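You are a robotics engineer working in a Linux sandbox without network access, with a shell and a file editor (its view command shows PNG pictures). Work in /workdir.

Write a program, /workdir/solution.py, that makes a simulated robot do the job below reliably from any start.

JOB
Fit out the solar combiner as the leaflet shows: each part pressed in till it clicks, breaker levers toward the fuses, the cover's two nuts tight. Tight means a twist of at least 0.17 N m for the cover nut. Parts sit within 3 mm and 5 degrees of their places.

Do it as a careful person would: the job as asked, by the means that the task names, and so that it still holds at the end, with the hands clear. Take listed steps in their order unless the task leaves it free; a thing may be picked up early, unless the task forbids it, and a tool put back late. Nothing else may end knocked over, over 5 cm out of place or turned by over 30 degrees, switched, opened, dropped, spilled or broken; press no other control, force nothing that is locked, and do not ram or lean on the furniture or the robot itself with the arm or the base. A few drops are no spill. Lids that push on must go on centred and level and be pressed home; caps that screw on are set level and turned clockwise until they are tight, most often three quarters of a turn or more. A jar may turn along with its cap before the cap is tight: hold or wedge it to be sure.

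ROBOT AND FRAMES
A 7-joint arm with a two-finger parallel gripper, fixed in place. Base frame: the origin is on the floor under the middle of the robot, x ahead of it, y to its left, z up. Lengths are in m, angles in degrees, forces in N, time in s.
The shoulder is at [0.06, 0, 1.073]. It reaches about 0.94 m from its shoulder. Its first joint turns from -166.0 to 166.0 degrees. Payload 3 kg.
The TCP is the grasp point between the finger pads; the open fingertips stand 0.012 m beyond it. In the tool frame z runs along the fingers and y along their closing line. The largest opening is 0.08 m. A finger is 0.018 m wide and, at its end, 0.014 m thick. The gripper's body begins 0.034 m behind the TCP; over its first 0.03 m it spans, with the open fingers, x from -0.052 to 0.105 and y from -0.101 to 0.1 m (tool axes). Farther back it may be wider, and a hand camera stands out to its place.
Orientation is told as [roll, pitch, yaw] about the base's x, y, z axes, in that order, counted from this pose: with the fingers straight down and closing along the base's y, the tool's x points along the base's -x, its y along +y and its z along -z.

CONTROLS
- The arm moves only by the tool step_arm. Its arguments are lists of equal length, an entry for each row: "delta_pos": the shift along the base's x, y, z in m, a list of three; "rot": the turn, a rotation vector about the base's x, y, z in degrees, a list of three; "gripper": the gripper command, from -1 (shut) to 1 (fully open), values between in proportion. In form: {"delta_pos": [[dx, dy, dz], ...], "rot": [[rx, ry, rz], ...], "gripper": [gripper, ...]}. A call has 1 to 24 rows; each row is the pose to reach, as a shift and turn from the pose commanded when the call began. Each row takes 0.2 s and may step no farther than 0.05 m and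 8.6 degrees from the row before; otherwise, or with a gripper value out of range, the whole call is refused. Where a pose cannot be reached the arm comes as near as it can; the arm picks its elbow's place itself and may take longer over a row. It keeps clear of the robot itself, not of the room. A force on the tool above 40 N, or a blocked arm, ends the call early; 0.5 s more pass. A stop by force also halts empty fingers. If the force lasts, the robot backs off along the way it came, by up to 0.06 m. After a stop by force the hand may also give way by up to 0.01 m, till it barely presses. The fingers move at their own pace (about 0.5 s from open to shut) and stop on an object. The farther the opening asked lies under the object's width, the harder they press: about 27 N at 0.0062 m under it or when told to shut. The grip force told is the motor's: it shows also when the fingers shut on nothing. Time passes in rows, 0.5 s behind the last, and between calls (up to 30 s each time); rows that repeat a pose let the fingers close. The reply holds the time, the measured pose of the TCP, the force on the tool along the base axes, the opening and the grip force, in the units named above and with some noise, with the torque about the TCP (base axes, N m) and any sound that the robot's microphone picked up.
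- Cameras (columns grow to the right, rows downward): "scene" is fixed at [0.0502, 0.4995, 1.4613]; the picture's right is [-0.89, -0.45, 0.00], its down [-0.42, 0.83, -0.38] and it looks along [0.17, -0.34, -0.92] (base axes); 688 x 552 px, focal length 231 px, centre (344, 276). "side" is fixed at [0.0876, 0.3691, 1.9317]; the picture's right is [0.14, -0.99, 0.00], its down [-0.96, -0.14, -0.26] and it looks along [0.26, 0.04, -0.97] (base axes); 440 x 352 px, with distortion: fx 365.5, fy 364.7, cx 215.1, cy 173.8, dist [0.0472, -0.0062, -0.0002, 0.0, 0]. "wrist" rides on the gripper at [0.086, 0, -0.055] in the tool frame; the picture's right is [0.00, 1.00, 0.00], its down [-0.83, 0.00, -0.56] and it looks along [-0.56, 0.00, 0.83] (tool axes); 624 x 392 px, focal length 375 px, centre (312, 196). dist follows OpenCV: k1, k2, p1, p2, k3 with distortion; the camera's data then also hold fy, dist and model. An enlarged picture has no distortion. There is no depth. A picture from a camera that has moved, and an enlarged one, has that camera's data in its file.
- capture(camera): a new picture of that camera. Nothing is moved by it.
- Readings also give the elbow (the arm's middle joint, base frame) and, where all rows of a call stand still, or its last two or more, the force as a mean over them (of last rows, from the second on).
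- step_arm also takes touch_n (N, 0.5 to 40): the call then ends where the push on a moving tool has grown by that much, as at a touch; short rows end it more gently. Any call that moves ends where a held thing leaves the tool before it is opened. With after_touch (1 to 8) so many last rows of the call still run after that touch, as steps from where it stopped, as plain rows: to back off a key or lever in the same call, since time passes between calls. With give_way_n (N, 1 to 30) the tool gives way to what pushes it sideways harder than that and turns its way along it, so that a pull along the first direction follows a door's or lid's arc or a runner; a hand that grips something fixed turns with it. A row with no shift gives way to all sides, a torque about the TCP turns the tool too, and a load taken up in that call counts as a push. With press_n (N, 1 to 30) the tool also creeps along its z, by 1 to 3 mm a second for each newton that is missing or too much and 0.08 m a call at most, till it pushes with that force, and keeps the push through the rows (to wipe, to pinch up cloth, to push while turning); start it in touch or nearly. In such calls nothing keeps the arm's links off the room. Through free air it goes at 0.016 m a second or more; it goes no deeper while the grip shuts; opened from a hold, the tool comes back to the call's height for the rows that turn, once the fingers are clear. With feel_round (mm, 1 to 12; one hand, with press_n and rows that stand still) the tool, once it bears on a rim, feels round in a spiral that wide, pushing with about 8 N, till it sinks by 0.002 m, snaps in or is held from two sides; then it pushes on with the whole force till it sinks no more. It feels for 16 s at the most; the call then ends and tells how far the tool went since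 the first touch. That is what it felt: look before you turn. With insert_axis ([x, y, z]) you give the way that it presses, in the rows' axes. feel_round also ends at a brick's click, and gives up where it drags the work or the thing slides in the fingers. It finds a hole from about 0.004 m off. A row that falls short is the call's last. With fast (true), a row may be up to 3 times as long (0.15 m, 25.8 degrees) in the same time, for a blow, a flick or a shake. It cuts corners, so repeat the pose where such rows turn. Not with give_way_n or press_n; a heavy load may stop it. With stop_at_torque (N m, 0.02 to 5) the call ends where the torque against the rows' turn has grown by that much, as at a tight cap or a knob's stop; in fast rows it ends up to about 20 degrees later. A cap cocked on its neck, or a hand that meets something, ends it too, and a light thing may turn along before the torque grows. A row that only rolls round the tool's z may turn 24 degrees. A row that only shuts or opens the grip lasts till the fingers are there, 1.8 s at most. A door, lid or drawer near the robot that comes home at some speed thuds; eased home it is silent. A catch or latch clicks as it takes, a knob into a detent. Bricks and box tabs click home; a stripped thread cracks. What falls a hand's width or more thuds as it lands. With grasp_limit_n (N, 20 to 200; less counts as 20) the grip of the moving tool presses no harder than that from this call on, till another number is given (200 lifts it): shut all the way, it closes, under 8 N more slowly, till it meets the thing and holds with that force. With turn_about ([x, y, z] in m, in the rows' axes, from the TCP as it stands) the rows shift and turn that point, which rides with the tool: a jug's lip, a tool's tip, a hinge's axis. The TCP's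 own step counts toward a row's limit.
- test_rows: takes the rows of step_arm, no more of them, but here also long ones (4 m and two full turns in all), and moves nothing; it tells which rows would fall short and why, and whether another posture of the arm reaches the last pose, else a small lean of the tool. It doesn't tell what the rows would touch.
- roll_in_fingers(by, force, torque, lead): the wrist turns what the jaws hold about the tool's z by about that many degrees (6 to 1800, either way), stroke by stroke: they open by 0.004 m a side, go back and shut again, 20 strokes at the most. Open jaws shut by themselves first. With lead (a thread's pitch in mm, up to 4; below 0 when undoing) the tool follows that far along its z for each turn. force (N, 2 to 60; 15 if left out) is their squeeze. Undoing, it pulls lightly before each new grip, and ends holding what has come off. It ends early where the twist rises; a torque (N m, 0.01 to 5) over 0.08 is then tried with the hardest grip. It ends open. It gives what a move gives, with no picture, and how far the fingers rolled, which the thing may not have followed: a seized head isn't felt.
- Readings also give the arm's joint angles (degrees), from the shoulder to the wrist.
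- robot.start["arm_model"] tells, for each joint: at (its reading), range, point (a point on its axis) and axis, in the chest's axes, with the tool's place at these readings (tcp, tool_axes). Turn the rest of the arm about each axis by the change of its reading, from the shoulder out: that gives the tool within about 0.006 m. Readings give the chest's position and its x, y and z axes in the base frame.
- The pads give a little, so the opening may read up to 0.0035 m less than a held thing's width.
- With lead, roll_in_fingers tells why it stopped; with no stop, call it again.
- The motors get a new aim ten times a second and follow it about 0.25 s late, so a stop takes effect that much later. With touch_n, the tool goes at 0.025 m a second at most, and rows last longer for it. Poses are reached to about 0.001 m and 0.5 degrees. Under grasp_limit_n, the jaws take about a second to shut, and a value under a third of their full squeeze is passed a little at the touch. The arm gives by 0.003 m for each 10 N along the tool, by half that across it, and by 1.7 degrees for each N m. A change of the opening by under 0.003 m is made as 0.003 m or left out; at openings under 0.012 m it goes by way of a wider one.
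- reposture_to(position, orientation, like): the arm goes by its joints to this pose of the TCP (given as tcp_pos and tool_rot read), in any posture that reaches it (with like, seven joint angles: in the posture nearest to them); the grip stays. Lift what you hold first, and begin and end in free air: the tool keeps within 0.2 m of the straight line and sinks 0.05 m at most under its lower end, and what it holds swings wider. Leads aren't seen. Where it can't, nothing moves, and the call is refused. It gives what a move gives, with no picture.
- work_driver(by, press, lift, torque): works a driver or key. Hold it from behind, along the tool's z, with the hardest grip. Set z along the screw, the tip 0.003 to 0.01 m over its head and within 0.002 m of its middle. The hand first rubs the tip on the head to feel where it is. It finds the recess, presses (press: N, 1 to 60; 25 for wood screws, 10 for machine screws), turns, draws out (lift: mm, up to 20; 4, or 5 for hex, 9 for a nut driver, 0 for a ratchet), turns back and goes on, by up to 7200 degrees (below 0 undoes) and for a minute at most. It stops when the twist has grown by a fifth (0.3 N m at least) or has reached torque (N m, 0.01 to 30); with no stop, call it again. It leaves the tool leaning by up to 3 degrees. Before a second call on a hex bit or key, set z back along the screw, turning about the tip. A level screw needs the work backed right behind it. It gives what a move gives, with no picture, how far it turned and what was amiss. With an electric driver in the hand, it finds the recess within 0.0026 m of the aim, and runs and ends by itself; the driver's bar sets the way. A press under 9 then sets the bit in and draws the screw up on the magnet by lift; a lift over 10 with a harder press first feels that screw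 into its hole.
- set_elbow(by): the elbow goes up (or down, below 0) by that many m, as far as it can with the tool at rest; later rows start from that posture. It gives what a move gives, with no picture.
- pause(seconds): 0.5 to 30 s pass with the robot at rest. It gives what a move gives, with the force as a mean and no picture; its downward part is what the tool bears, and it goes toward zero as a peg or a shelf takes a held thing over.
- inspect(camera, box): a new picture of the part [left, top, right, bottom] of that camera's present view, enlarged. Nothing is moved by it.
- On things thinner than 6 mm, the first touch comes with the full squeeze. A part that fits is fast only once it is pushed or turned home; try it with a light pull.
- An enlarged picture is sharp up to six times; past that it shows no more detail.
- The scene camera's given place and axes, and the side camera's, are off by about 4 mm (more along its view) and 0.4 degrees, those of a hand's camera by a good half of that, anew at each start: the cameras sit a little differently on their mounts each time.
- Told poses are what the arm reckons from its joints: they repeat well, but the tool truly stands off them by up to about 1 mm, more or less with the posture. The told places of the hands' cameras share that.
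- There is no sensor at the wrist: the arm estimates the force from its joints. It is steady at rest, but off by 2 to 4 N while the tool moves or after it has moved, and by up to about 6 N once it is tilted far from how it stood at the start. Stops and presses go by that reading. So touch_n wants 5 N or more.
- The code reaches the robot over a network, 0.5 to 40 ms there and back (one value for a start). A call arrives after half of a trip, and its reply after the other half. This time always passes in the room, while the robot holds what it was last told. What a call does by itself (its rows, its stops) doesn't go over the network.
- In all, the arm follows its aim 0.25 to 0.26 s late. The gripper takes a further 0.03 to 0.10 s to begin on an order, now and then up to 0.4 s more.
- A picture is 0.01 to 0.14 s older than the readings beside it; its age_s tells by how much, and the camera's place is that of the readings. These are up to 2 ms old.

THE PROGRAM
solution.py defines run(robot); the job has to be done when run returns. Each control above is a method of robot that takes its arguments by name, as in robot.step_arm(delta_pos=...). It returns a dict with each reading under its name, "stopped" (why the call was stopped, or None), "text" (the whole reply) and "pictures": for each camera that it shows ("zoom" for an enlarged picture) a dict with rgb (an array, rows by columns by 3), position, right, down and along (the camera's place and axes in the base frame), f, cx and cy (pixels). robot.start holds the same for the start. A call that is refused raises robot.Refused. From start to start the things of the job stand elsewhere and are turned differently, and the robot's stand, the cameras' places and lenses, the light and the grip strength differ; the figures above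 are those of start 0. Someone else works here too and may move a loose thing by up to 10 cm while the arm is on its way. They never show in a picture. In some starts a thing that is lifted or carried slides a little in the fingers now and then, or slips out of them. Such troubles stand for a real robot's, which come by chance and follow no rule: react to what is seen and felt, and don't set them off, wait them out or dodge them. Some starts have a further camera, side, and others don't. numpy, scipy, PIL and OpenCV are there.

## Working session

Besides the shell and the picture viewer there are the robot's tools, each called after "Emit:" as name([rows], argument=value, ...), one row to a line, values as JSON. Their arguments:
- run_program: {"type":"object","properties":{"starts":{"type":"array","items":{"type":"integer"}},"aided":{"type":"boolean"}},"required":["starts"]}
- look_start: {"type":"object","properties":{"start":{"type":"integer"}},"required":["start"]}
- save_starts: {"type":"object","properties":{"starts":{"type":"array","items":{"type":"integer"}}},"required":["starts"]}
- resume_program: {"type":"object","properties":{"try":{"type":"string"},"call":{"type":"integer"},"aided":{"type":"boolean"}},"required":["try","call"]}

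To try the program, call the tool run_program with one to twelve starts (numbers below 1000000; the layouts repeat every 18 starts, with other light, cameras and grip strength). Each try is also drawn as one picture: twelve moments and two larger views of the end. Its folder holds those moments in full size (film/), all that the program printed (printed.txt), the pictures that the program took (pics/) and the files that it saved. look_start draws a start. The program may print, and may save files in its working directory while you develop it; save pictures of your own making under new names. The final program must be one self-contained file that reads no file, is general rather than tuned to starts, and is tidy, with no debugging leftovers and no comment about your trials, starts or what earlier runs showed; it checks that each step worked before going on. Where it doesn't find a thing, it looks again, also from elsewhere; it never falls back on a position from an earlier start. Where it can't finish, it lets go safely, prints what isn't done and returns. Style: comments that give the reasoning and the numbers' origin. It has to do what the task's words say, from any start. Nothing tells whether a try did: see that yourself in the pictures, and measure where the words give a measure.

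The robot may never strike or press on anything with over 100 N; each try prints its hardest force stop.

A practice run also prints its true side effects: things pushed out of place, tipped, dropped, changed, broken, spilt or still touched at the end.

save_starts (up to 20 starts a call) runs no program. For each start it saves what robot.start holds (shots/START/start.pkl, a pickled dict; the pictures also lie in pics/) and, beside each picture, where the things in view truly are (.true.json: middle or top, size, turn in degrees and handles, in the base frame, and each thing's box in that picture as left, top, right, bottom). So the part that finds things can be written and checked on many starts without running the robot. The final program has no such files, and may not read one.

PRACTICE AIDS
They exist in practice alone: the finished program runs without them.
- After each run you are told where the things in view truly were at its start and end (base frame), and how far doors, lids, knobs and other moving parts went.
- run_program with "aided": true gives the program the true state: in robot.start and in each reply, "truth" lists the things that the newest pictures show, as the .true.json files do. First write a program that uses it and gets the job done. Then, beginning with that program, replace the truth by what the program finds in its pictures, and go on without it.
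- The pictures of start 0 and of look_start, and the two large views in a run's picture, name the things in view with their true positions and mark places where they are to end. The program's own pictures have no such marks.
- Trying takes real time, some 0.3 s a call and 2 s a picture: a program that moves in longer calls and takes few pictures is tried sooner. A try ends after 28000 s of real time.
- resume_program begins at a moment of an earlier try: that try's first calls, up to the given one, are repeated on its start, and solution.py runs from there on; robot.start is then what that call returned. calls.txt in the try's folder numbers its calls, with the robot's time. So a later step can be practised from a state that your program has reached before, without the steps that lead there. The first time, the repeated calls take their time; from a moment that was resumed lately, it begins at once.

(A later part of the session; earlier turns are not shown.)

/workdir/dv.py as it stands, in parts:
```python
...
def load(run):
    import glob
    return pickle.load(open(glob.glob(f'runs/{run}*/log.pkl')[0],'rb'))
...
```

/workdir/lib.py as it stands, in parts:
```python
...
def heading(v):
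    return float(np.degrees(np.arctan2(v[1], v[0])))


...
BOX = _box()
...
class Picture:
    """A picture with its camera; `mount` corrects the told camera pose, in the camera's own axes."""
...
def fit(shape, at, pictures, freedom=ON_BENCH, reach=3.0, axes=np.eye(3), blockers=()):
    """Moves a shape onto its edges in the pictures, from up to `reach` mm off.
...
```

Emit:
run_program(starts=[0,1,2,3,4,5,6,7,8], aided=true)

```text
start 0: the program ran to its end; ended at 24 s after 13 calls; force stops 0; side effects: none; picture: runs/007_start0/film.png
truly, at the start (base frame, m): clear cover middle [0.718, 0.274, 0.787], turned -38.0 degrees; blue string fuse middle [0.072, 0.58, 0.755], turned -35.0 degrees; yellow string fuse middle [0.105, 0.557, 0.755], turned -35.0 degrees; yellow string fuse middle [0.171, 0.511, 0.755], turned -35.0 degrees; blue string fuse middle [0.138, 0.534, 0.755], turned -35.0 degrees; fuse guard middle [0.32, 0.74, 0.766], turned -67.0 degrees; red surge plug middle [0.183, 0.636, 0.749], turned 110.0 degrees; circuit breaker middle [0.51, 0.239, 0.777], turned -34.0 degrees; green surge plug middle [0.474, 0.635, 0.749], turned 36.0 degrees; circuit breaker middle [0.561, 0.146, 0.777], turned -44.0 degrees; red surge plug middle [0.037, 0.753, 0.749], turned 72.0 degrees; circuit breaker middle [0.649, 0.09, 0.777], turned -37.0 degrees; comb bar middle [0.539, 0.555, 0.746], turned 95.0 degrees; cover nut middle [0.238, 0.675, 0.752], turned -97.0 degrees; cover nut middle [0.601, 0.498, 0.752], turned -116.0 degrees
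truly, at the end (base frame, m): clear cover middle [0.718, 0.274, 0.787], turned -38.0 degrees; blue string fuse middle [0.072, 0.58, 0.755], turned -35.0 degrees; yellow string fuse middle [0.105, 0.557, 0.755], turned -35.0 degrees; yellow string fuse middle [0.171, 0.511, 0.755], turned -35.0 degrees; blue string fuse middle [0.138, 0.534, 0.755], turned -35.0 degrees; fuse guard middle [0.32, 0.74, 0.766], turned -67.0 degrees; red surge plug middle [0.183, 0.636, 0.749], turned 110.0 degrees; circuit breaker middle [0.51, 0.239, 0.777], turned -34.0 degrees; green surge plug middle [0.474, 0.635, 0.749], turned 36.0 degrees; circuit breaker middle [0.561, 0.146, 0.777], turned -44.0 degrees; red surge plug middle [0.037, 0.753, 0.749], turned 72.0 degrees; circuit breaker middle [0.649, 0.09, 0.777], turned -37.0 degrees; comb bar middle [0.539, 0.555, 0.746], turned 95.0 degrees; cover nut middle [0.238, 0.675, 0.752], turned -97.0 degrees; cover nut middle [0.601, 0.498, 0.752], turned -116.0 degrees; fuse board middle [0.143, 0.53, 0.749], turned -35.0 degrees
[0.4258 0.4315 0.7401] -45.07 [ 0.7 -1.6  2.1] 15

start 1: the program ran to its end; ended at 24 s after 13 calls; force stops 0; side effects: none; picture: runs/007_start1/film.png
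truly, at the start (base frame, m): clear cover middle [0.682, 0.246, 0.787], turned -50.0 degrees; blue string fuse middle [0.046, 0.644, 0.755], turned -47.0 degrees; yellow string fuse middle [0.073, 0.615, 0.755], turned -47.0 degrees; yellow string fuse middle [0.128, 0.556, 0.755], turned -47.0 degrees; blue string fuse middle [0.101, 0.585, 0.755], turned -47.0 degrees; fuse guard middle [0.143, 0.804, 0.766], turned -147.0 degrees; red surge plug middle [0.237, 0.59, 0.749], turned 156.0 degrees; circuit breaker middle [0.475, 0.218, 0.777], turned -70.0 degrees; green surge plug middle [0.385, 0.649, 0.749], turned -79.0 degrees; circuit breaker middle [0.488, 0.121, 0.777], turned -20.0 degrees; red surge plug middle [0.178, 0.391, 0.749], turned -163.0 degrees; circuit breaker middle [0.567, 0.102, 0.777], turned -57.0 degrees; comb bar middle [0.507, 0.532, 0.746], turned 78.0 degrees; cover nut middle [0.382, 0.745, 0.752], turned 136.0 degrees; cover nut middle [0.355, 0.226, 0.752], turned 127.0 degrees
truly, at the end (base frame, m): clear cover middle [0.682, 0.246, 0.787], turned -50.0 degrees; blue string fuse middle [0.046, 0.644, 0.755], turned -47.0 degrees; yellow string fuse middle [0.073, 0.615, 0.755], turned -47.0 degrees; yellow string fuse middle [0.128, 0.556, 0.755], turned -47.0 degrees; blue string fuse middle [0.101, 0.585, 0.755], turned -47.0 degrees; fuse guard middle [0.143, 0.804, 0.766], turned -147.0 degrees; red surge plug middle [0.237, 0.59, 0.749], turned 156.0 degrees; circuit breaker middle [0.475, 0.218, 0.777], turned -70.0 degrees; green surge plug middle [0.385, 0.649, 0.749], turned -79.0 degrees; circuit breaker middle [0.488, 0.121, 0.777], turned -20.0 degrees; red surge plug middle [0.178, 0.391, 0.749], turned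 -163.0 degrees; circuit breaker middle [0.567, 0.102, 0.777], turned -57.0 degrees; comb bar middle [0.507, 0.532, 0.746], turned 78.0 degrees; cover nut middle [0.382, 0.745, 0.752], turned 136.0 degrees; cover nut middle [0.355, 0.226, 0.752], turned 127.0 degrees; fuse board middle [0.105, 0.581, 0.749], turned -47.0 degrees
[0.3905 0.402  0.7401] -43.81 [3.  0.6 0.9] 14

start 2: the program ran to its end; ended at 24 s after 13 calls; force stops 0; side effects: none; picture: runs/007_start2/film.png
truly, at the start (base frame, m): clear cover middle [0.776, 0.247, 0.787], turned 54.0 degrees; blue string fuse middle [0.067, 0.618, 0.755], turned -43.0 degrees; yellow string fuse middle [0.097, 0.591, 0.755], turned -43.0 degrees; yellow string fuse middle [0.155, 0.536, 0.755], turned -43.0 degrees; blue string fuse middle [0.126, 0.564, 0.755], turned -43.0 degrees; fuse guard middle [0.223, 0.688, 0.766], turned 9.0 degrees; red surge plug middle [0.332, 0.605, 0.749], turned -54.0 degrees; circuit breaker middle [0.497, 0.25, 0.777], turned -77.0 degrees; green surge plug middle [0.417, 0.661, 0.749], turned -25.0 degrees; circuit breaker middle [0.509, 0.172, 0.777], turned -42.0 degrees; red surge plug middle [0.549, 0.521, 0.749], turned -168.0 degrees; circuit breaker middle [0.576, 0.1, 0.777], turned -57.0 degrees; comb bar middle [0.206, 0.415, 0.746], turned -147.0 degrees; cover nut middle [0.334, 0.27, 0.752], turned -36.0 degrees; cover nut middle [0.137, 0.453, 0.752], turned -150.0 degrees; fuse board middle [0.13, 0.559, 0.749], turned -43.0 degrees
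truly, at the end (base frame, m): clear cover middle [0.776, 0.247, 0.787], turned 54.0 degrees; blue string fuse middle [0.067, 0.618, 0.755], turned -43.0 degrees; yellow string fuse middle [0.097, 0.591, 0.755], turned -43.0 degrees; yellow string fuse middle [0.155, 0.536, 0.755], turned -43.0 degrees; blue string fuse middle [0.126, 0.564, 0.755], turned -43.0 degrees; fuse guard middle [0.223, 0.688, 0.766], turned 9.0 degrees; red surge plug middle [0.332, 0.605, 0.749], turned -54.0 degrees; circuit breaker middle [0.497, 0.25, 0.777], turned -77.0 degrees; green surge plug middle [0.417, 0.661, 0.749], turned -25.0 degrees; circuit breaker middle [0.509, 0.172, 0.777], turned -42.0 degrees; red surge plug middle [0.549, 0.521, 0.749], turned -168.0 degrees; circuit breaker middle [0.576, 0.1, 0.777], turned -57.0 degrees; comb bar middle [0.206, 0.415, 0.746], turned -147.0 degrees; cover nut middle [0.334, 0.27, 0.752], turned -36.0 degrees; cover nut middle [0.137, 0.453, 0.752], turned -150.0 degrees; fuse board middle [0.13, 0.559, 0.749], turned -43.0 degrees
[0.4282 0.4348 0.7401] -44.98 [-1.6 -1.   2.3] 11

start 3: the program ran to its end; ended at 24 s after 13 calls; force stops 0; side effects: none; picture: runs/007_start3/film.png
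truly, at the start (base frame, m): clear cover middle [0.763, 0.25, 0.787], turned -33.0 degrees; blue string fuse middle [0.051, 0.639, 0.755], turned -32.0 degrees; yellow string fuse middle [0.085, 0.618, 0.755], turned -32.0 degrees; yellow string fuse middle [0.152, 0.575, 0.755], turned -32.0 degrees; blue string fuse middle [0.119, 0.597, 0.755], turned -32.0 degrees; fuse guard middle [0.256, 0.633, 0.766], turned 126.0 degrees; red surge plug middle [0.197, 0.431, 0.749], turned -110.0 degrees; circuit breaker middle [0.45, 0.204, 0.777], turned -52.0 degrees; green surge plug middle [0.487, 0.629, 0.749], turned 1.0 degrees; circuit breaker middle [0.489, 0.183, 0.777], turned -46.0 degrees; red surge plug middle [0.381, 0.615, 0.749], turned 114.0 degrees; circuit breaker middle [0.573, 0.077, 0.777], turned -38.0 degrees; comb bar middle [0.333, 0.328, 0.746], turned 4.0 degrees; cover nut middle [0.108, 0.477, 0.752], turned -88.0 degrees; cover nut middle [0.498, 0.53, 0.752], turned 17.0 degrees; fuse board middle [0.124, 0.593, 0.749], turned -32.0 degrees
truly, at the end (base frame, m): clear cover middle [0.763, 0.25, 0.787], turned -33.0 degrees; blue string fuse middle [0.051, 0.639, 0.755], turned -32.0 degrees; yellow string fuse middle [0.085, 0.618, 0.755], turned -32.0 degrees; yellow string fuse middle [0.152, 0.575, 0.755], turned -32.0 degrees; blue string fuse middle [0.119, 0.597, 0.755], turned -32.0 degrees; fuse guard middle [0.256, 0.633, 0.766], turned 126.0 degrees; red surge plug middle [0.197, 0.431, 0.749], turned -110.0 degrees; circuit breaker middle [0.45, 0.204, 0.777], turned -52.0 degrees; green surge plug middle [0.487, 0.629, 0.749], turned 1.0 degrees; circuit breaker middle [0.489, 0.183, 0.777], turned -46.0 degrees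; red surge plug middle [0.381, 0.615, 0.749], turned 114.0 degrees; circuit breaker middle [0.573, 0.077, 0.777], turned -38.0 degrees; comb bar middle [0.333, 0.328, 0.746], turned 4.0 degrees; cover nut middle [0.108, 0.477, 0.752], turned -88.0 degrees; cover nut middle [0.498, 0.53, 0.752], turned 17.0 degrees; fuse board middle [0.124, 0.593, 0.749], turned -32.0 degrees
[0.4278 0.4351 0.74  ] -45.05 [ 1.7 -0.5 -0.9] 10

start 4: the program ran to its end; ended at 23 s after 13 calls; force stops 0; side effects: none; picture: runs/007_start4/film.png
truly, at the start (base frame, m): clear cover middle [0.84, -0.273, 0.787], turned 179.0 degrees; blue string fuse middle [0.59, 0.458, 0.755], turned -91.0 degrees; yellow string fuse middle [0.589, 0.418, 0.755], turned -91.0 degrees; yellow string fuse middle [0.589, 0.338, 0.755], turned -91.0 degrees; blue string fuse middle [0.589, 0.378, 0.755], turned -91.0 degrees; fuse guard middle [0.852, 0.408, 0.766], turned -170.0 degrees; red surge plug middle [0.883, 0.266, 0.749], turned -140.0 degrees; circuit breaker middle [0.603, -0.109, 0.777], turned -74.0 degrees; green surge plug middle [0.62, 0.537, 0.749], turned -173.0 degrees; circuit breaker middle [0.594, -0.185, 0.777], turned -92.0 degrees; red surge plug middle [0.545, 0.058, 0.749], turned -140.0 degrees; circuit breaker middle [0.583, -0.294, 0.777], turned -118.0 degrees; comb bar middle [0.512, 0.22, 0.746], turned 95.0 degrees; cover nut middle [0.525, 0.341, 0.752], turned -7.0 degrees; cover nut middle [0.662, 0.43, 0.752], turned 24.0 degrees
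truly, at the end (base frame, m): clear cover middle [0.84, -0.273, 0.787], turned 179.0 degrees; blue string fuse middle [0.59, 0.458, 0.755], turned -91.0 degrees; yellow string fuse middle [0.589, 0.418, 0.755], turned -91.0 degrees; yellow string fuse middle [0.589, 0.338, 0.755], turned -91.0 degrees; blue string fuse middle [0.589, 0.378, 0.755], turned -91.0 degrees; fuse guard middle [0.852, 0.408, 0.766], turned -170.0 degrees; red surge plug middle [0.883, 0.266, 0.749], turned -140.0 degrees; circuit breaker middle [0.603, -0.109, 0.777], turned -74.0 degrees; green surge plug middle [0.62, 0.537, 0.749], turned -173.0 degrees; circuit breaker middle [0.594, -0.185, 0.777], turned -92.0 degrees; red surge plug middle [0.545, 0.058, 0.749], turned -140.0 degrees; circuit breaker middle [0.583, -0.294, 0.777], turned -118.0 degrees; comb bar middle [0.512, 0.22, 0.746], turned 95.0 degrees; cover nut middle [0.525, 0.341, 0.752], turned -7.0 degrees; cover nut middle [0.662, 0.43, 0.752], turned 24.0 degrees; fuse board middle [0.589, 0.372, 0.749], turned -91.0 degrees
[0.7104 0.1052 0.74  ] -90.07 [-1.7  0.7 -0.1] 14

start 5: the program ran to its end; ended at 23 s after 13 calls; force stops 0; side effects: none; picture: runs/007_start5/film.png
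truly, at the start (base frame, m): clear cover middle [0.701, -0.367, 0.787], turned 85.0 degrees; blue string fuse middle [0.504, 0.379, 0.755], turned -99.0 degrees; yellow string fuse middle [0.498, 0.339, 0.755], turned -99.0 degrees; yellow string fuse middle [0.486, 0.26, 0.755], turned -99.0 degrees; blue string fuse middle [0.492, 0.3, 0.755], turned -99.0 degrees; fuse guard middle [0.742, 0.366, 0.766], turned 20.0 degrees; red surge plug middle [0.659, 0.17, 0.749], turned -80.0 degrees; circuit breaker middle [0.455, -0.201, 0.777], turned -62.0 degrees; green surge plug middle [0.711, 0.258, 0.749], turned -37.0 degrees; circuit breaker middle [0.51, -0.28, 0.777], turned -73.0 degrees; red surge plug middle [0.726, 0.059, 0.749], turned 60.0 degrees; circuit breaker middle [0.412, -0.341, 0.777], turned -85.0 degrees; comb bar middle [0.386, 0.202, 0.746], turned -66.0 degrees; cover nut middle [0.619, 0.234, 0.752], turned 28.0 degrees; cover nut middle [0.601, 0.436, 0.752], turned -123.0 degrees; fuse board middle [0.491, 0.294, 0.749], turned -99.0 degrees
truly, at the end (base frame, m): clear cover middle [0.701, -0.367, 0.787], turned 85.0 degrees; blue string fuse middle [0.504, 0.379, 0.755], turned -99.0 degrees; yellow string fuse middle [0.498, 0.339, 0.755], turned -99.0 degrees; yellow string fuse middle [0.486, 0.26, 0.755], turned -99.0 degrees; blue string fuse middle [0.492, 0.3, 0.755], turned -99.0 degrees; fuse guard middle [0.742, 0.366, 0.766], turned 20.0 degrees; red surge plug middle [0.659, 0.17, 0.749], turned -80.0 degrees; circuit breaker middle [0.455, -0.201, 0.777], turned -62.0 degrees; green surge plug middle [0.711, 0.258, 0.749], turned -37.0 degrees; circuit breaker middle [0.51, -0.28, 0.777], turned -73.0 degrees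; red surge plug middle [0.726, 0.059, 0.749], turned 60.0 degrees; circuit breaker middle [0.412, -0.341, 0.777], turned -85.0 degrees; comb bar middle [0.386, 0.202, 0.746], turned -66.0 degrees; cover nut middle [0.619, 0.234, 0.752], turned 28.0 degrees; cover nut middle [0.601, 0.436, 0.752], turned -123.0 degrees; fuse board middle [0.491, 0.294, 0.749], turned -99.0 degrees
[0.5603 0.0053 0.7399] -89.98 [ 0.7 -0.2 -1.9] 13

start 6: the program ran to its end; ended at 23 s after 13 calls; force stops 0; side effects: none; picture: runs/007_start6/film.png
truly, at the start (base frame, m): clear cover middle [0.626, -0.377, 0.787], turned -101.0 degrees; blue string fuse middle [0.447, 0.314, 0.755], turned -89.0 degrees; yellow string fuse middle [0.448, 0.274, 0.755], turned -89.0 degrees; yellow string fuse middle [0.45, 0.194, 0.755], turned -89.0 degrees; blue string fuse middle [0.449, 0.234, 0.755], turned -89.0 degrees; fuse guard middle [0.578, 0.235, 0.766], turned 161.0 degrees; red surge plug middle [0.609, 0.485, 0.749], turned -163.0 degrees; circuit breaker middle [0.432, -0.258, 0.777], turned -54.0 degrees; green surge plug middle [0.625, 0.395, 0.749], turned 97.0 degrees; circuit breaker middle [0.436, -0.32, 0.777], turned -101.0 degrees; red surge plug middle [0.718, 0.043, 0.749], turned 168.0 degrees; circuit breaker middle [0.421, -0.406, 0.777], turned -67.0 degrees; comb bar middle [0.526, 0.119, 0.748], turned -56.0 degrees; cover nut middle [0.391, -0.008, 0.752], turned -142.0 degrees; cover nut middle [0.474, 0.389, 0.752], turned -19.0 degrees
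truly, at the end (base frame, m): clear cover middle [0.626, -0.377, 0.787], turned -101.0 degrees; blue string fuse middle [0.447, 0.314, 0.755], turned -89.0 degrees; yellow string fuse middle [0.448, 0.274, 0.755], turned -89.0 degrees; yellow string fuse middle [0.45, 0.194, 0.755], turned -89.0 degrees; blue string fuse middle [0.449, 0.234, 0.755], turned -89.0 degrees; fuse guard middle [0.578, 0.235, 0.766], turned 161.0 degrees; red surge plug middle [0.609, 0.485, 0.749], turned -163.0 degrees; circuit breaker middle [0.432, -0.258, 0.777], turned -54.0 degrees; green surge plug middle [0.625, 0.395, 0.749], turned 97.0 degrees; circuit breaker middle [0.436, -0.32, 0.777], turned -101.0 degrees; red surge plug middle [0.718, 0.043, 0.749], turned 168.0 degrees; circuit breaker middle [0.421, -0.406, 0.777], turned -67.0 degrees; comb bar middle [0.526, 0.119, 0.748], turned -56.0 degrees; cover nut middle [0.391, -0.008, 0.752], turned -142.0 degrees; cover nut middle [0.474, 0.389, 0.752], turned -19.0 degrees; fuse board middle [0.449, 0.228, 0.749], turned -89.0 degrees
[ 0.5629 -0.0443  0.74  ] -89.61 [-0.5  0.6  0.8] 12

start 7: the program ran to its end; ended at 24 s after 13 calls; force stops 0; side effects: none; picture: runs/007_start7/film.png
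truly, at the start (base frame, m): clear cover middle [0.63, 0.235, 0.787], turned -39.0 degrees; blue string fuse middle [0.015, 0.556, 0.755], turned -35.0 degrees; yellow string fuse middle [0.048, 0.533, 0.755], turned -35.0 degrees; yellow string fuse middle [0.114, 0.488, 0.755], turned -35.0 degrees; blue string fuse middle [0.081, 0.51, 0.755], turned -35.0 degrees; fuse guard middle [0.244, 0.718, 0.766], turned -45.0 degrees; red surge plug middle [0.399, 0.775, 0.749], turned 11.0 degrees; circuit breaker middle [0.401, 0.221, 0.777], turned -69.0 degrees; green surge plug middle [0.038, 0.702, 0.749], turned -102.0 degrees; circuit breaker middle [0.483, 0.117, 0.777], turned -44.0 degrees; red surge plug middle [0.436, 0.592, 0.749], turned 72.0 degrees; circuit breaker middle [0.515, 0.061, 0.777], turned -22.0 degrees; comb bar middle [0.138, 0.597, 0.746], turned -148.0 degrees; cover nut middle [0.252, 0.315, 0.752], turned -30.0 degrees; cover nut middle [0.079, 0.638, 0.752], turned -176.0 degrees; fuse board middle [0.086, 0.507, 0.749], turned -35.0 degrees
truly, at the end (base frame, m): clear cover middle [0.63, 0.235, 0.787], turned -39.0 degrees; blue string fuse middle [0.015, 0.556, 0.755], turned -35.0 degrees; yellow string fuse middle [0.048, 0.533, 0.755], turned -35.0 degrees; yellow string fuse middle [0.114, 0.488, 0.755], turned -35.0 degrees; blue string fuse middle [0.081, 0.51, 0.755], turned -35.0 degrees; fuse guard middle [0.244, 0.718, 0.766], turned -45.0 degrees; red surge plug middle [0.399, 0.775, 0.749], turned 11.0 degrees; circuit breaker middle [0.401, 0.221, 0.777], turned -69.0 degrees; green surge plug middle [0.038, 0.702, 0.749], turned -102.0 degrees; circuit breaker middle [0.483, 0.117, 0.777], turned -44.0 degrees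; red surge plug middle [0.436, 0.592, 0.749], turned 72.0 degrees; circuit breaker middle [0.515, 0.061, 0.777], turned -22.0 degrees; comb bar middle [0.138, 0.597, 0.746], turned -148.0 degrees; cover nut middle [0.252, 0.315, 0.752], turned -30.0 degrees; cover nut middle [0.079, 0.638, 0.752], turned -176.0 degrees; fuse board middle [0.086, 0.507, 0.749], turned -35.0 degrees
[0.363  0.4369 0.7399] -46.21 [-1.2 -1.9 -4.4] 16

start 8: the program ran to its end; ended at 25 s after 13 calls; force stops 0; side effects: none; picture: runs/007_start8/film.png
truly, at the start (base frame, m): clear cover middle [0.644, 0.236, 0.787], turned -31.0 degrees; blue string fuse middle [0.008, 0.592, 0.755], turned -44.0 degrees; yellow string fuse middle [0.037, 0.564, 0.755], turned -44.0 degrees; yellow string fuse middle [0.094, 0.508, 0.755], turned -44.0 degrees; blue string fuse middle [0.065, 0.536, 0.755], turned -44.0 degrees; fuse guard middle [0.092, 0.821, 0.766], turned 111.0 degrees; red surge plug middle [0.245, 0.759, 0.749], turned 71.0 degrees; circuit breaker middle [0.402, 0.173, 0.777], turned -57.0 degrees; green surge plug middle [-0.069, 0.709, 0.749], turned -5.0 degrees; circuit breaker middle [0.485, 0.122, 0.777], turned -41.0 degrees; red surge plug middle [0.406, 0.595, 0.749], turned -64.0 degrees; circuit breaker middle [0.524, 0.059, 0.777], turned -49.0 degrees; comb bar middle [0.192, 0.665, 0.746], turned -106.0 degrees; cover nut middle [0.285, 0.639, 0.752], turned -5.0 degrees; cover nut middle [0.076, 0.707, 0.752], turned -36.0 degrees; leaflet middle [0.528, 0.686, 0.873], turned -46.0 degrees
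truly, at the end (base frame, m): clear cover middle [0.644, 0.236, 0.787], turned -31.0 degrees; blue string fuse middle [0.008, 0.592, 0.755], turned -44.0 degrees; yellow string fuse middle [0.037, 0.564, 0.755], turned -44.0 degrees; yellow string fuse middle [0.094, 0.508, 0.755], turned -44.0 degrees; blue string fuse middle [0.065, 0.536, 0.755], turned -44.0 degrees; fuse guard middle [0.092, 0.821, 0.766], turned 111.0 degrees; red surge plug middle [0.245, 0.759, 0.749], turned 71.0 degrees; circuit breaker middle [0.402, 0.173, 0.777], turned -57.0 degrees; green surge plug middle [-0.069, 0.709, 0.749], turned -5.0 degrees; circuit breaker middle [0.485, 0.122, 0.777], turned -41.0 degrees; red surge plug middle [0.406, 0.595, 0.749], turned -64.0 degrees; circuit breaker middle [0.524, 0.059, 0.777], turned -49.0 degrees; comb bar middle [0.192, 0.665, 0.746], turned -106.0 degrees; cover nut middle [0.285, 0.639, 0.752], turned -5.0 degrees; cover nut middle [0.076, 0.707, 0.752], turned -36.0 degrees; fuse board middle [0.07, 0.532, 0.749], turned -44.0 degrees
[0.3573 0.4351 0.7398] -44.96 [-0.3  1.7 -5. ] 16
```

Emit:
run_program(starts=[9,10,11,12,13,14,15,16,17], aided=true)

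```text
start 9: the program ran to its end; ended at 23 s after 13 calls; force stops 0; side effects: none; picture: runs/008_start9/film.png
truly, at the start (base frame, m): clear cover middle [0.672, -0.192, 0.787], turned -96.0 degrees; blue string fuse middle [0.532, 0.51, 0.755], turned -93.0 degrees; yellow string fuse middle [0.53, 0.47, 0.755], turned -93.0 degrees; yellow string fuse middle [0.526, 0.39, 0.755], turned -93.0 degrees; blue string fuse middle [0.528, 0.43, 0.755], turned -93.0 degrees; fuse guard middle [0.767, 0.315, 0.766], turned 93.0 degrees; red surge plug middle [0.44, 0.515, 0.749], turned 177.0 degrees; circuit breaker middle [0.454, -0.054, 0.777], turned -121.0 degrees; green surge plug middle [0.62, 0.485, 0.749], turned -108.0 degrees; circuit breaker middle [0.458, -0.119, 0.777], turned -98.0 degrees; red surge plug middle [0.618, 0.298, 0.749], turned -8.0 degrees; circuit breaker middle [0.479, -0.166, 0.777], turned -83.0 degrees; comb bar middle [0.468, 0.104, 0.746], turned 60.0 degrees; cover nut middle [0.449, 0.205, 0.752], turned 40.0 degrees; cover nut middle [0.754, 0.46, 0.752], turned 137.0 degrees; fuse board middle [0.528, 0.424, 0.749], turned -93.0 degrees
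truly, at the end (base frame, m): clear cover middle [0.672, -0.192, 0.787], turned -96.0 degrees; blue string fuse middle [0.532, 0.51, 0.755], turned -93.0 degrees; yellow string fuse middle [0.53, 0.47, 0.755], turned -93.0 degrees; yellow string fuse middle [0.526, 0.39, 0.755], turned -93.0 degrees; blue string fuse middle [0.528, 0.43, 0.755], turned -93.0 degrees; fuse guard middle [0.767, 0.315, 0.766], turned 93.0 degrees; red surge plug middle [0.44, 0.515, 0.749], turned 177.0 degrees; circuit breaker middle [0.454, -0.054, 0.777], turned -121.0 degrees; green surge plug middle [0.62, 0.485, 0.749], turned -108.0 degrees; circuit breaker middle [0.458, -0.119, 0.777], turned -98.0 degrees; red surge plug middle [0.618, 0.298, 0.749], turned -8.0 degrees; circuit breaker middle [0.479, -0.166, 0.777], turned -83.0 degrees; comb bar middle [0.468, 0.104, 0.746], turned 60.0 degrees; cover nut middle [0.449, 0.205, 0.752], turned 40.0 degrees; cover nut middle [0.754, 0.46, 0.752], turned 137.0 degrees; fuse board middle [0.528, 0.424, 0.749], turned -93.0 degrees
[0.6102 0.1045 0.7402] -90.04 [-1.   0.2  5.1] 7

start 10: the program ran to its end; ended at 24 s after 13 calls; force stops 0; side effects: none; picture: runs/008_start10/film.png
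truly, at the start (base frame, m): clear cover middle [0.799, 0.334, 0.787], turned 46.0 degrees; blue string fuse middle [0.157, 0.66, 0.755], turned -58.0 degrees; yellow string fuse middle [0.178, 0.626, 0.755], turned -58.0 degrees; yellow string fuse middle [0.22, 0.558, 0.755], turned -58.0 degrees; blue string fuse middle [0.199, 0.592, 0.755], turned -58.0 degrees; fuse guard middle [0.361, 0.764, 0.766], turned 148.0 degrees; red surge plug middle [0.339, 0.645, 0.749], turned -91.0 degrees; circuit breaker middle [0.479, 0.243, 0.777], turned -83.0 degrees; green surge plug middle [0.023, 0.716, 0.749], turned -82.0 degrees; circuit breaker middle [0.561, 0.214, 0.777], turned -67.0 degrees; red surge plug middle [0.093, 0.831, 0.749], turned 110.0 degrees; circuit breaker middle [0.647, 0.169, 0.777], turned -57.0 degrees; comb bar middle [0.565, 0.571, 0.746], turned 128.0 degrees; cover nut middle [0.664, 0.496, 0.752], turned -105.0 degrees; cover nut middle [0.307, 0.389, 0.752], turned 119.0 degrees
truly, at the end (base frame, m): clear cover middle [0.799, 0.334, 0.787], turned 46.0 degrees; blue string fuse middle [0.157, 0.66, 0.755], turned -58.0 degrees; yellow string fuse middle [0.178, 0.626, 0.755], turned -58.0 degrees; yellow string fuse middle [0.22, 0.558, 0.755], turned -58.0 degrees; blue string fuse middle [0.199, 0.592, 0.755], turned -58.0 degrees; fuse guard middle [0.361, 0.764, 0.766], turned 148.0 degrees; red surge plug middle [0.339, 0.645, 0.749], turned -91.0 degrees; circuit breaker middle [0.479, 0.243, 0.777], turned -83.0 degrees; green surge plug middle [0.023, 0.716, 0.749], turned -82.0 degrees; circuit breaker middle [0.561, 0.214, 0.777], turned -67.0 degrees; red surge plug middle [0.093, 0.831, 0.749], turned 110.0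 degrees; circuit breaker middle [0.647, 0.169, 0.777], turned -57.0 degrees; comb bar middle [0.565, 0.571, 0.746], turned 128.0 degrees; cover nut middle [0.664, 0.496, 0.752], turned -105.0 degrees; cover nut middle [0.307, 0.389, 0.752], turned 119.0 degrees; fuse board middle [0.202, 0.587, 0.749], turned -58.0 degrees
[0.4698 0.475  0.7402] -47.83 [-0.5 -0.7  4.1] 9

start 11: the program ran to its end; ended at 23 s after 13 calls; force stops 0; side effects: none; picture: runs/008_start11/film.png
truly, at the start (base frame, m): clear cover middle [0.676, -0.212, 0.787], turned 77.0 degrees; blue string fuse middle [0.549, 0.483, 0.755], turned -87.0 degrees; yellow string fuse middle [0.551, 0.443, 0.755], turned -87.0 degrees; yellow string fuse middle [0.556, 0.364, 0.755], turned -87.0 degrees; blue string fuse middle [0.553, 0.403, 0.755], turned -87.0 degrees; fuse guard middle [0.799, 0.414, 0.766], turned -133.0 degrees; red surge plug middle [0.458, 0.532, 0.749], turned 139.0 degrees; circuit breaker middle [0.452, -0.072, 0.777], turned -90.0 degrees; green surge plug middle [0.644, 0.584, 0.749], turned -102.0 degrees; circuit breaker middle [0.472, -0.189, 0.777], turned -89.0 degrees; red surge plug middle [0.665, 0.329, 0.749], turned -179.0 degrees; circuit breaker middle [0.479, -0.234, 0.777], turned -83.0 degrees; comb bar middle [0.749, 0.279, 0.746], turned 11.0 degrees; cover nut middle [0.451, 0.459, 0.752], turned 170.0 degrees; cover nut middle [0.481, 0.402, 0.752], turned -77.0 degrees; fuse board middle [0.554, 0.397, 0.749], turned -87.0 degrees
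truly, at the end (base frame, m): clear cover middle [0.676, -0.212, 0.787], turned 77.0 degrees; blue string fuse middle [0.549, 0.483, 0.755], turned -87.0 degrees; yellow string fuse middle [0.551, 0.443, 0.755], turned -87.0 degrees; yellow string fuse middle [0.556, 0.364, 0.755], turned -87.0 degrees; blue string fuse middle [0.553, 0.403, 0.755], turned -87.0 degrees; fuse guard middle [0.799, 0.414, 0.766], turned -133.0 degrees; red surge plug middle [0.458, 0.532, 0.749], turned 139.0 degrees; circuit breaker middle [0.452, -0.072, 0.777], turned -90.0 degrees; green surge plug middle [0.644, 0.584, 0.749], turned -102.0 degrees; circuit breaker middle [0.472, -0.189, 0.777], turned -89.0 degrees; red surge plug middle [0.665, 0.329, 0.749], turned -179.0 degrees; circuit breaker middle [0.479, -0.234, 0.777], turned -83.0 degrees; comb bar middle [0.749, 0.279, 0.746], turned 11.0 degrees; cover nut middle [0.451, 0.459, 0.752], turned 170.0 degrees; cover nut middle [0.481, 0.402, 0.752], turned -77.0 degrees; fuse board middle [0.554, 0.397, 0.749], turned -87.0 degrees
[0.6149 0.1087 0.7401] -89.05 [2.8 2.1 5.1] 8

start 12: the program ran to its end; ended at 24 s after 13 calls; force stops 0; side effects: none; picture: runs/008_start12/film.png
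truly, at the start (base frame, m): clear cover middle [0.593, 0.437, 0.787], turned 49.0 degrees; blue string fuse middle [0.02, 0.772, 0.755], turned -45.0 degrees; yellow string fuse middle [0.049, 0.743, 0.755], turned -45.0 degrees; yellow string fuse middle [0.105, 0.687, 0.755], turned -45.0 degrees; blue string fuse middle [0.077, 0.715, 0.755], turned -45.0 degrees; fuse guard middle [0.198, 0.852, 0.766], turned 141.0 degrees; red surge plug middle [0.259, 0.752, 0.749], turned -136.0 degrees; circuit breaker middle [0.355, 0.371, 0.777], turned -57.0 degrees; green surge plug middle [-0.007, 0.681, 0.749], turned -135.0 degrees; circuit breaker middle [0.398, 0.338, 0.777], turned -27.0 degrees; red surge plug middle [-0.081, 0.731, 0.749], turned -135.0 degrees; circuit breaker middle [0.519, 0.249, 0.777], turned -46.0 degrees; comb bar middle [0.193, 0.448, 0.746], turned -87.0 degrees; cover nut middle [0.098, 0.806, 0.752], turned 141.0 degrees; cover nut middle [0.405, 0.749, 0.752], turned 131.0 degrees
truly, at the end (base frame, m): clear cover middle [0.593, 0.437, 0.787], turned 49.0 degrees; blue string fuse middle [0.02, 0.772, 0.755], turned -45.0 degrees; yellow string fuse middle [0.049, 0.743, 0.755], turned -45.0 degrees; yellow string fuse middle [0.105, 0.687, 0.755], turned -45.0 degrees; blue string fuse middle [0.077, 0.715, 0.755], turned -45.0 degrees; fuse guard middle [0.198, 0.852, 0.766], turned 141.0 degrees; red surge plug middle [0.259, 0.752, 0.749], turned -136.0 degrees; circuit breaker middle [0.355, 0.371, 0.777], turned -57.0 degrees; green surge plug middle [-0.007, 0.681, 0.749], turned -135.0 degrees; circuit breaker middle [0.398, 0.338, 0.777], turned -27.0 degrees; red surge plug middle [-0.081, 0.731, 0.749], turned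 -135.0 degrees; circuit breaker middle [0.519, 0.249, 0.777], turned -46.0 degrees; comb bar middle [0.193, 0.448, 0.746], turned -87.0 degrees; cover nut middle [0.098, 0.806, 0.752], turned 141.0 degrees; cover nut middle [0.405, 0.749, 0.752], turned 131.0 degrees; fuse board middle [0.081, 0.711, 0.749], turned -45.0 degrees
[0.3568 0.5762 0.7401] -44.73 [ 0.2 -1.5  1.3] 8

start 13: the program ran to its end; ended at 24 s after 13 calls; force stops 0; side effects: none; picture: runs/008_start13/film.png
truly, at the start (base frame, m): clear cover middle [0.739, 0.308, 0.787], turned -138.0 degrees; blue string fuse middle [0.141, 0.649, 0.755], turned -33.0 degrees; yellow string fuse middle [0.175, 0.627, 0.755], turned -33.0 degrees; yellow string fuse middle [0.242, 0.584, 0.755], turned -33.0 degrees; blue string fuse middle [0.208, 0.606, 0.755], turned -33.0 degrees; fuse guard middle [0.469, 0.674, 0.766], turned -136.0 degrees; red surge plug middle [0.374, 0.707, 0.749], turned 117.0 degrees; circuit breaker middle [0.526, 0.22, 0.777], turned -26.0 degrees; green surge plug middle [0.296, 0.664, 0.749], turned 131.0 degrees; circuit breaker middle [0.571, 0.193, 0.777], turned -41.0 degrees; red surge plug middle [0.293, 0.443, 0.749], turned 143.0 degrees; circuit breaker middle [0.759, 0.112, 0.777], turned -40.0 degrees; comb bar middle [0.216, 0.76, 0.746], turned 87.0 degrees; cover nut middle [0.582, 0.622, 0.752], turned -173.0 degrees; cover nut middle [0.432, 0.292, 0.752], turned 82.0 degrees; fuse board middle [0.213, 0.602, 0.749], turned -33.0 degrees
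truly, at the end (base frame, m): clear cover middle [0.739, 0.308, 0.787], turned -138.0 degrees; blue string fuse middle [0.141, 0.649, 0.755], turned -33.0 degrees; yellow string fuse middle [0.175, 0.627, 0.755], turned -33.0 degrees; yellow string fuse middle [0.242, 0.584, 0.755], turned -33.0 degrees; blue string fuse middle [0.208, 0.606, 0.755], turned -33.0 degrees; fuse guard middle [0.469, 0.674, 0.766], turned -136.0 degrees; red surge plug middle [0.374, 0.707, 0.749], turned 117.0 degrees; circuit breaker middle [0.526, 0.22, 0.777], turned -26.0 degrees; green surge plug middle [0.296, 0.664, 0.749], turned 131.0 degrees; circuit breaker middle [0.571, 0.193, 0.777], turned -41.0 degrees; red surge plug middle [0.293, 0.443, 0.749], turned 143.0 degrees; circuit breaker middle [0.759, 0.112, 0.777], turned -40.0 degrees; comb bar middle [0.216, 0.76, 0.746], turned 87.0 degrees; cover nut middle [0.582, 0.622, 0.752], turned -173.0 degrees; cover nut middle [0.432, 0.292, 0.752], turned 82.0 degrees; fuse board middle [0.213, 0.602, 0.749], turned -33.0 degrees
[0.4915 0.4258 0.7401] -48.09 [-3.4  0.2  2.3] 9

start 14: the program ran to its end; ended at 25 s after 13 calls; force stops 0; side effects: none; picture: runs/008_start14/film.png
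truly, at the start (base frame, m): clear cover middle [0.758, 0.295, 0.787], turned -113.0 degrees; blue string fuse middle [0.013, 0.624, 0.755], turned -43.0 degrees; yellow string fuse middle [0.042, 0.597, 0.755], turned -43.0 degrees; yellow string fuse middle [0.101, 0.542, 0.755], turned -43.0 degrees; blue string fuse middle [0.071, 0.569, 0.755], turned -43.0 degrees; fuse guard middle [0.194, 0.646, 0.766], turned -66.0 degrees; red surge plug middle [0.372, 0.633, 0.749], turned 29.0 degrees; circuit breaker middle [0.439, 0.212, 0.777], turned -63.0 degrees; green surge plug middle [0.224, 0.825, 0.749], turned 80.0 degrees; circuit breaker middle [0.523, 0.184, 0.777], turned -19.0 degrees; red surge plug middle [0.025, 0.528, 0.749], turned 83.0 degrees; circuit breaker middle [0.527, 0.093, 0.777], turned -36.0 degrees; comb bar middle [0.056, 0.724, 0.746], turned 148.0 degrees; cover nut middle [0.533, 0.319, 0.752], turned -80.0 degrees; cover nut middle [-0.05, 0.78, 0.752], turned -131.0 degrees; fuse board middle [0.076, 0.565, 0.749], turned -43.0 degrees
truly, at the end (base frame, m): clear cover middle [0.758, 0.295, 0.787], turned -113.0 degrees; blue string fuse middle [0.013, 0.624, 0.755], turned -43.0 degrees; yellow string fuse middle [0.042, 0.597, 0.755], turned -43.0 degrees; yellow string fuse middle [0.101, 0.542, 0.755], turned -43.0 degrees; blue string fuse middle [0.071, 0.569, 0.755], turned -43.0 degrees; fuse guard middle [0.194, 0.646, 0.766], turned -66.0 degrees; red surge plug middle [0.372, 0.633, 0.749], turned 29.0 degrees; circuit breaker middle [0.439, 0.212, 0.777], turned -63.0 degrees; green surge plug middle [0.224, 0.825, 0.749], turned 80.0 degrees; circuit breaker middle [0.523, 0.184, 0.777], turned -19.0 degrees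; red surge plug middle [0.025, 0.528, 0.749], turned 83.0 degrees; circuit breaker middle [0.527, 0.093, 0.777], turned -36.0 degrees; comb bar middle [0.056, 0.724, 0.746], turned 148.0 degrees; cover nut middle [0.533, 0.319, 0.752], turned -80.0 degrees; cover nut middle [-0.05, 0.78, 0.752], turned -131.0 degrees; fuse board middle [0.076, 0.565, 0.749], turned -43.0 degrees
[0.3572 0.4353 0.74  ] -44.95 [ 1.2 -0.2  0.5] 8

start 15: the program ran to its end; ended at 25 s after 13 calls; force stops 0; side effects: none; picture: runs/008_start15/film.png
truly, at the start (base frame, m): clear cover middle [0.696, 0.301, 0.787], turned 145.0 degrees; blue string fuse middle [0.033, 0.782, 0.755], turned -59.0 degrees; yellow string fuse middle [0.054, 0.748, 0.755], turned -59.0 degrees; yellow string fuse middle [0.096, 0.68, 0.755], turned -59.0 degrees; blue string fuse middle [0.075, 0.714, 0.755], turned -59.0 degrees; fuse guard middle [0.265, 0.85, 0.766], turned -151.0 degrees; red surge plug middle [0.105, 0.511, 0.749], turned 108.0 degrees; circuit breaker middle [0.373, 0.287, 0.777], turned -44.0 degrees; green surge plug middle [0.293, 0.701, 0.749], turned -117.0 degrees; circuit breaker middle [0.415, 0.243, 0.777], turned -11.0 degrees; red surge plug middle [0.206, 0.735, 0.749], turned -143.0 degrees; circuit breaker middle [0.491, 0.157, 0.777], turned -75.0 degrees; comb bar middle [0.271, 0.363, 0.746], turned 153.0 degrees; cover nut middle [0.446, 0.625, 0.752], turned -46.0 degrees; cover nut middle [0.225, 0.425, 0.752], turned -139.0 degrees; fuse board middle [0.078, 0.709, 0.749], turned -59.0 degrees
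truly, at the end (base frame, m): clear cover middle [0.696, 0.301, 0.787], turned 145.0 degrees; blue string fuse middle [0.033, 0.782, 0.755], turned -59.0 degrees; yellow string fuse middle [0.054, 0.748, 0.755], turned -59.0 degrees; yellow string fuse middle [0.096, 0.68, 0.755], turned -59.0 degrees; blue string fuse middle [0.075, 0.714, 0.755], turned -59.0 degrees; fuse guard middle [0.265, 0.85, 0.766], turned -151.0 degrees; red surge plug middle [0.105, 0.511, 0.749], turned 108.0 degrees; circuit breaker middle [0.373, 0.287, 0.777], turned -44.0 degrees; green surge plug middle [0.293, 0.701, 0.749], turned -117.0 degrees; circuit breaker middle [0.415, 0.243, 0.777], turned -11.0 degrees; red surge plug middle [0.206, 0.735, 0.749], turned -143.0 degrees; circuit breaker middle [0.491, 0.157, 0.777], turned -75.0 degrees; comb bar middle [0.271, 0.363, 0.746], turned 153.0 degrees; cover nut middle [0.446, 0.625, 0.752], turned -46.0 degrees; cover nut middle [0.225, 0.425, 0.752], turned -139.0 degrees; fuse board middle [0.078, 0.709, 0.749], turned -59.0 degrees
[0.3513 0.5005 0.7399] -45.25 [-0.5  1.1 -1.9] 9

start 16: the program ran to its end; ended at 21 s after 13 calls; force stops 0; side effects: none; picture: runs/008_start16/film.png
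truly, at the start (base frame, m): clear cover middle [0.244, -0.649, 0.787], turned -127.0 degrees; blue string fuse middle [0.655, -0.011, 0.755], turned -137.0 degrees; yellow string fuse middle [0.626, -0.038, 0.755], turned -137.0 degrees; yellow string fuse middle [0.567, -0.092, 0.755], turned -137.0 degrees; blue string fuse middle [0.596, -0.065, 0.755], turned -137.0 degrees; fuse guard middle [0.741, -0.281, 0.766], turned 148.0 degrees; red surge plug middle [0.371, -0.2, 0.749], turned 160.0 degrees; circuit breaker middle [0.193, -0.409, 0.777], turned -153.0 degrees; green surge plug middle [0.804, -0.163, 0.749], turned -113.0 degrees; circuit breaker middle [0.157, -0.466, 0.777], turned -117.0 degrees; red surge plug middle [0.536, -0.008, 0.749], turned -52.0 degrees; circuit breaker middle [0.094, -0.534, 0.777], turned -143.0 degrees; comb bar middle [0.47, -0.082, 0.746], turned 153.0 degrees; cover nut middle [0.457, -0.161, 0.752], turned 116.0 degrees; cover nut middle [0.666, -0.399, 0.752], turned -177.0 degrees
truly, at the end (base frame, m): clear cover middle [0.244, -0.649, 0.787], turned -127.0 degrees; blue string fuse middle [0.655, -0.011, 0.755], turned -137.0 degrees; yellow string fuse middle [0.626, -0.038, 0.755], turned -137.0 degrees; yellow string fuse middle [0.567, -0.092, 0.755], turned -137.0 degrees; blue string fuse middle [0.596, -0.065, 0.755], turned -137.0 degrees; fuse guard middle [0.741, -0.281, 0.766], turned 148.0 degrees; red surge plug middle [0.371, -0.2, 0.749], turned 160.0 degrees; circuit breaker middle [0.193, -0.409, 0.777], turned -153.0 degrees; green surge plug middle [0.804, -0.163, 0.749], turned -113.0 degrees; circuit breaker middle [0.157, -0.466, 0.777], turned -117.0 degrees; red surge plug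 middle [0.536, -0.008, 0.749], turned -52.0 degrees; circuit breaker middle [0.094, -0.534, 0.777], turned -143.0 degrees; comb bar middle [0.47, -0.082, 0.746], turned 153.0 degrees; cover nut middle [0.457, -0.161, 0.752], turned 116.0 degrees; cover nut middle [0.666, -0.399, 0.752], turned -177.0 degrees; fuse board middle [0.592, -0.069, 0.749], turned -137.0 degrees
[ 0.4328 -0.3561  0.74  ] -134.88 [ 0.5 -1.6 -0.4] 8

start 17: the program ran to its end; ended at 24 s after 13 calls; force stops 0; side effects: none; picture: runs/008_start17/film.png
truly, at the start (base frame, m): clear cover middle [0.73, 0.143, 0.787], turned 133.0 degrees; blue string fuse middle [0.189, 0.642, 0.755], turned -73.0 degrees; yellow string fuse middle [0.201, 0.604, 0.755], turned -73.0 degrees; yellow string fuse middle [0.224, 0.527, 0.755], turned -73.0 degrees; blue string fuse middle [0.212, 0.566, 0.755], turned -73.0 degrees; fuse guard middle [0.353, 0.7, 0.766], turned 156.0 degrees; red surge plug middle [0.094, 0.765, 0.749], turned 58.0 degrees; circuit breaker middle [0.495, 0.103, 0.777], turned -42.0 degrees; green surge plug middle [0.068, 0.719, 0.749], turned 139.0 degrees; circuit breaker middle [0.499, 0.193, 0.777], turned -51.0 degrees; red surge plug middle [0.103, 0.463, 0.749], turned 63.0 degrees; circuit breaker middle [0.59, 0.03, 0.777], turned -79.0 degrees; comb bar middle [0.423, 0.556, 0.746], turned -72.0 degrees; cover nut middle [0.263, 0.291, 0.752], turned -84.0 degrees; cover nut middle [0.278, 0.405, 0.752], turned 123.0 degrees; leaflet middle [0.673, 0.57, 0.873], turned -57.0 degrees
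truly, at the end (base frame, m): clear cover middle [0.73, 0.143, 0.787], turned 133.0 degrees; blue string fuse middle [0.189, 0.642, 0.755], turned -73.0 degrees; yellow string fuse middle [0.201, 0.604, 0.755], turned -73.0 degrees; yellow string fuse middle [0.224, 0.527, 0.755], turned -73.0 degrees; blue string fuse middle [0.212, 0.566, 0.755], turned -73.0 degrees; fuse guard middle [0.353, 0.7, 0.766], turned 156.0 degrees; red surge plug middle [0.094, 0.765, 0.749], turned 58.0 degrees; circuit breaker middle [0.495, 0.103, 0.777], turned -42.0 degrees; green surge plug middle [0.068, 0.719, 0.749], turned 139.0 degrees; circuit breaker middle [0.499, 0.193, 0.777], turned -51.0 degrees; red surge plug middle [0.103, 0.463, 0.749], turned 63.0 degrees; circuit breaker middle [0.59, 0.03, 0.777], turned -79.0 degrees; comb bar middle [0.423, 0.556, 0.746], turned -72.0 degrees; cover nut middle [0.263, 0.291, 0.752], turned -84.0 degrees; cover nut middle [0.278, 0.405, 0.752], turned 123.0 degrees; fuse board middle [0.214, 0.56, 0.749], turned -73.0 degrees
[0.4246 0.3716 0.74  ] -45.31 [ 3.4 -2.3  0.5] 8
```

```bash
cd /workdir
cat > ds.py <<'E'
import pickle,glob,cv2,numpy as np
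def loadrun(pat):
    D=pickle.load(open(sorted(glob.glob(f'runs/{pat}/log.pkl'))[-1],'rb'))
    for p in D['pics']: p['rgb']=cv2.imdecode(p['rgb'],1)
    return D
def survey(s): return loadrun(f'00[78]_start{s}')
E
cat runs/007_start1/trace.txt; python3 - <<'E'
from lib import *; from ds import *
for s in range(18):
    D=survey(s); o=[]
    for d in D['pics'][:3]:
        p=Picture(d,D['mount']); a,q=fit(BOX,D['box'],[p],(3,3,3,.3,.3,2),3); o.append((((a-D['box'])[:3,3]*1000).round(1).tolist(),round(heading(a[:,0]),2),round(q,2)))
    print(s,o)
E
```

```text
[1] t5.3  (20, [26.1, 243.0, -56.7])  p[0.4786, 0.2521, 0.9714] r[0.1, 7.4, 136.7] F[0.5, -2.4, 0.4] w0.0799 g0.2 j[26, -3, 7, 138, -10, 43, -97] 
[2] t8.6  (14, [-67.1, 171.7, -37.2])  p[0.4118, 0.4236, 0.934] r[-0.3, 11.9, -135.3] F[-0.1, -1.7, -0.1] w0.0799 g0.0 j[31, 8, 19, 135, -8, 26, -168] 
[3] inspect pic 0
[4] t12.0  (14, [-0.3, -41.5, 0.2])  p[0.4118, 0.3817, 0.9343] r[0.1, 12.0, 135.1] F[-1.0, 0.1, 1.7] w0.0799 g0.1 j[39, 7, 11, 131, -19, 44, -71] 
[5] inspect pic 1
[6] t15.3  (14, [-42.1, 0.4, -0.1])  p[0.3693, 0.3823, 0.934] r[0.1, 11.9, 44.7] F[-0.1, -2.0, 0.1] w0.0799 g0.1 j[42, 8, 9, 129, 0, 56, 6] 
[7] inspect pic 2
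[8] t18.4  (12, [266.3, -244.3, 183.8])  p[0.6356, 0.1374, 1.1175] r[0.1, 25.1, 45.3] F[-1.5, 0.6, -0.5] w0.0799 g0.0 j[24, 22, -9, 80, -9, 100, -29] 
[9] capture pic 3
[10] t21.1  (11, [-245.9, 264.3, 0.3])  p[0.3896, 0.4023, 1.1179] r[-0.2, 25.0, 44.8] F[1.1, -0.9, 2.2] w0.0799 g0.0 j[44, 10, 6, 96, 1, 99, 6] 
[11] capture pic 4
[12] t24.0  (11, [-273.5, 234.2, -0.1])  p[0.1163, 0.6366, 1.1178] r[0.1, 24.9, 45.3] F[-0.5, -1.8, 1.0] w0.0799 g0.0 j[69, 32, 17, 66, 7, 102, 40] 
[13] capture pic 5
0 [([-1.0, 1.9, 0.2], -44.97, 0.5), ([-0.6, -2.6, -0.3], -45.34, 0.41), ([1.4, 1.1, 0.5], -45.01, 0.9)]
1 [([0.3, 0.9, 1.3], -40.85, 0.44), ([-0.4, -2.0, -0.5], -44.83, 0.95), ([2.1, 0.0, -0.7], -44.85, 0.95)]
2 [([-0.2, -0.1, 0.0], -44.97, 0.96), ([-0.0, -0.2, 0.0], -44.95, 0.95), ([0.0, -0.0, 0.0], -44.98, 0.95)]
3 [([-0.2, 0.1, -0.2], -45.04, 0.96), ([-0.2, -0.1, 0.3], -45.03, 0.94), ([-0.0, -0.1, -0.1], -45.07, 0.95)]
4 [([-0.1, 0.1, -0.1], -90.08, 0.94), ([-0.1, -0.1, 0.2], -90.08, 0.94), ([-0.0, -0.0, 0.0], -90.07, 0.92)]
5 [([-0.1, 0.1, -0.1], -89.99, 0.96), ([-0.1, 0.1, 0.2], -89.95, 0.94), ([-0.1, -0.0, -0.1], -90.0, 0.95)]
6 [([2.3, -0.0, 0.5], -89.71, 0.47), ([-2.3, 2.1, 0.1], -89.59, 0.92), ([0.0, -2.2, -0.0], -89.61, 0.91)]
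7 [([-2.7, -0.5, 0.7], -49.1, 0.4), ([-2.2, -1.4, -0.6], -45.06, 0.95), ([1.0, 0.4, -0.8], -45.17, 0.43)]
8 [([-0.1, -0.0, -0.3], -44.95, 0.96), ([-0.0, -0.1, 0.1], -44.95, 0.95), ([-0.0, 0.0, 0.1], -44.96, 0.95)]
9 [([-0.2, -0.0, 0.1], -90.04, 0.93), ([-0.0, -0.1, 0.1], -90.04, 0.9), ([-0.2, 0.0, 0.1], -90.02, 0.92)]
10 [([0.4, -0.8, -1.4], -45.29, 0.47), ([-1.4, -1.7, 0.4], -48.42, 0.36), ([-0.3, -1.1, 2.2], -48.98, 0.31)]
11 [([2.3, -2.1, 1.6], -86.35, 0.39), ([1.2, 0.8, 0.4], -90.57, 0.42), ([-1.2, -1.2, 0.0], -89.75, 0.97)]
12 [([-0.1, -0.2, 0.4], -44.74, 0.96), ([-0.0, 0.1, -0.1], -44.77, 0.95), ([-0.2, -0.3, -0.2], -44.68, 0.95)]
13 [([0.9, 0.3, -1.6], -47.79, 0.35), ([-1.0, -1.0, 0.5], -49.24, 0.39), ([-1.4, -1.6, 0.0], -48.85, 0.36)]
14 [([-0.1, 0.0, -0.0], -44.95, 0.97), ([-0.1, -0.1, 0.0], -44.92, 0.96), ([-0.1, -0.1, 0.1], -44.96, 0.96)]
15 [([0.8, -0.1, -0.3], -45.18, 0.51), ([-0.3, 1.2, -0.2], -45.63, 0.46), ([-3.0, -2.7, 8.3], -45.05, 0.37)]
16 [([-1.0, 1.2, -0.5], -134.87, 0.53), ([0.2, -2.0, 0.4], -134.89, 0.93), ([1.1, 1.3, -0.2], -134.87, 0.94)]
17 [([-0.3, 1.0, -1.7], -44.48, 0.38), ([-1.0, 0.4, -1.9], -44.84, 0.33), ([0.1, 1.0, -1.8], -46.6, 0.32)]
```

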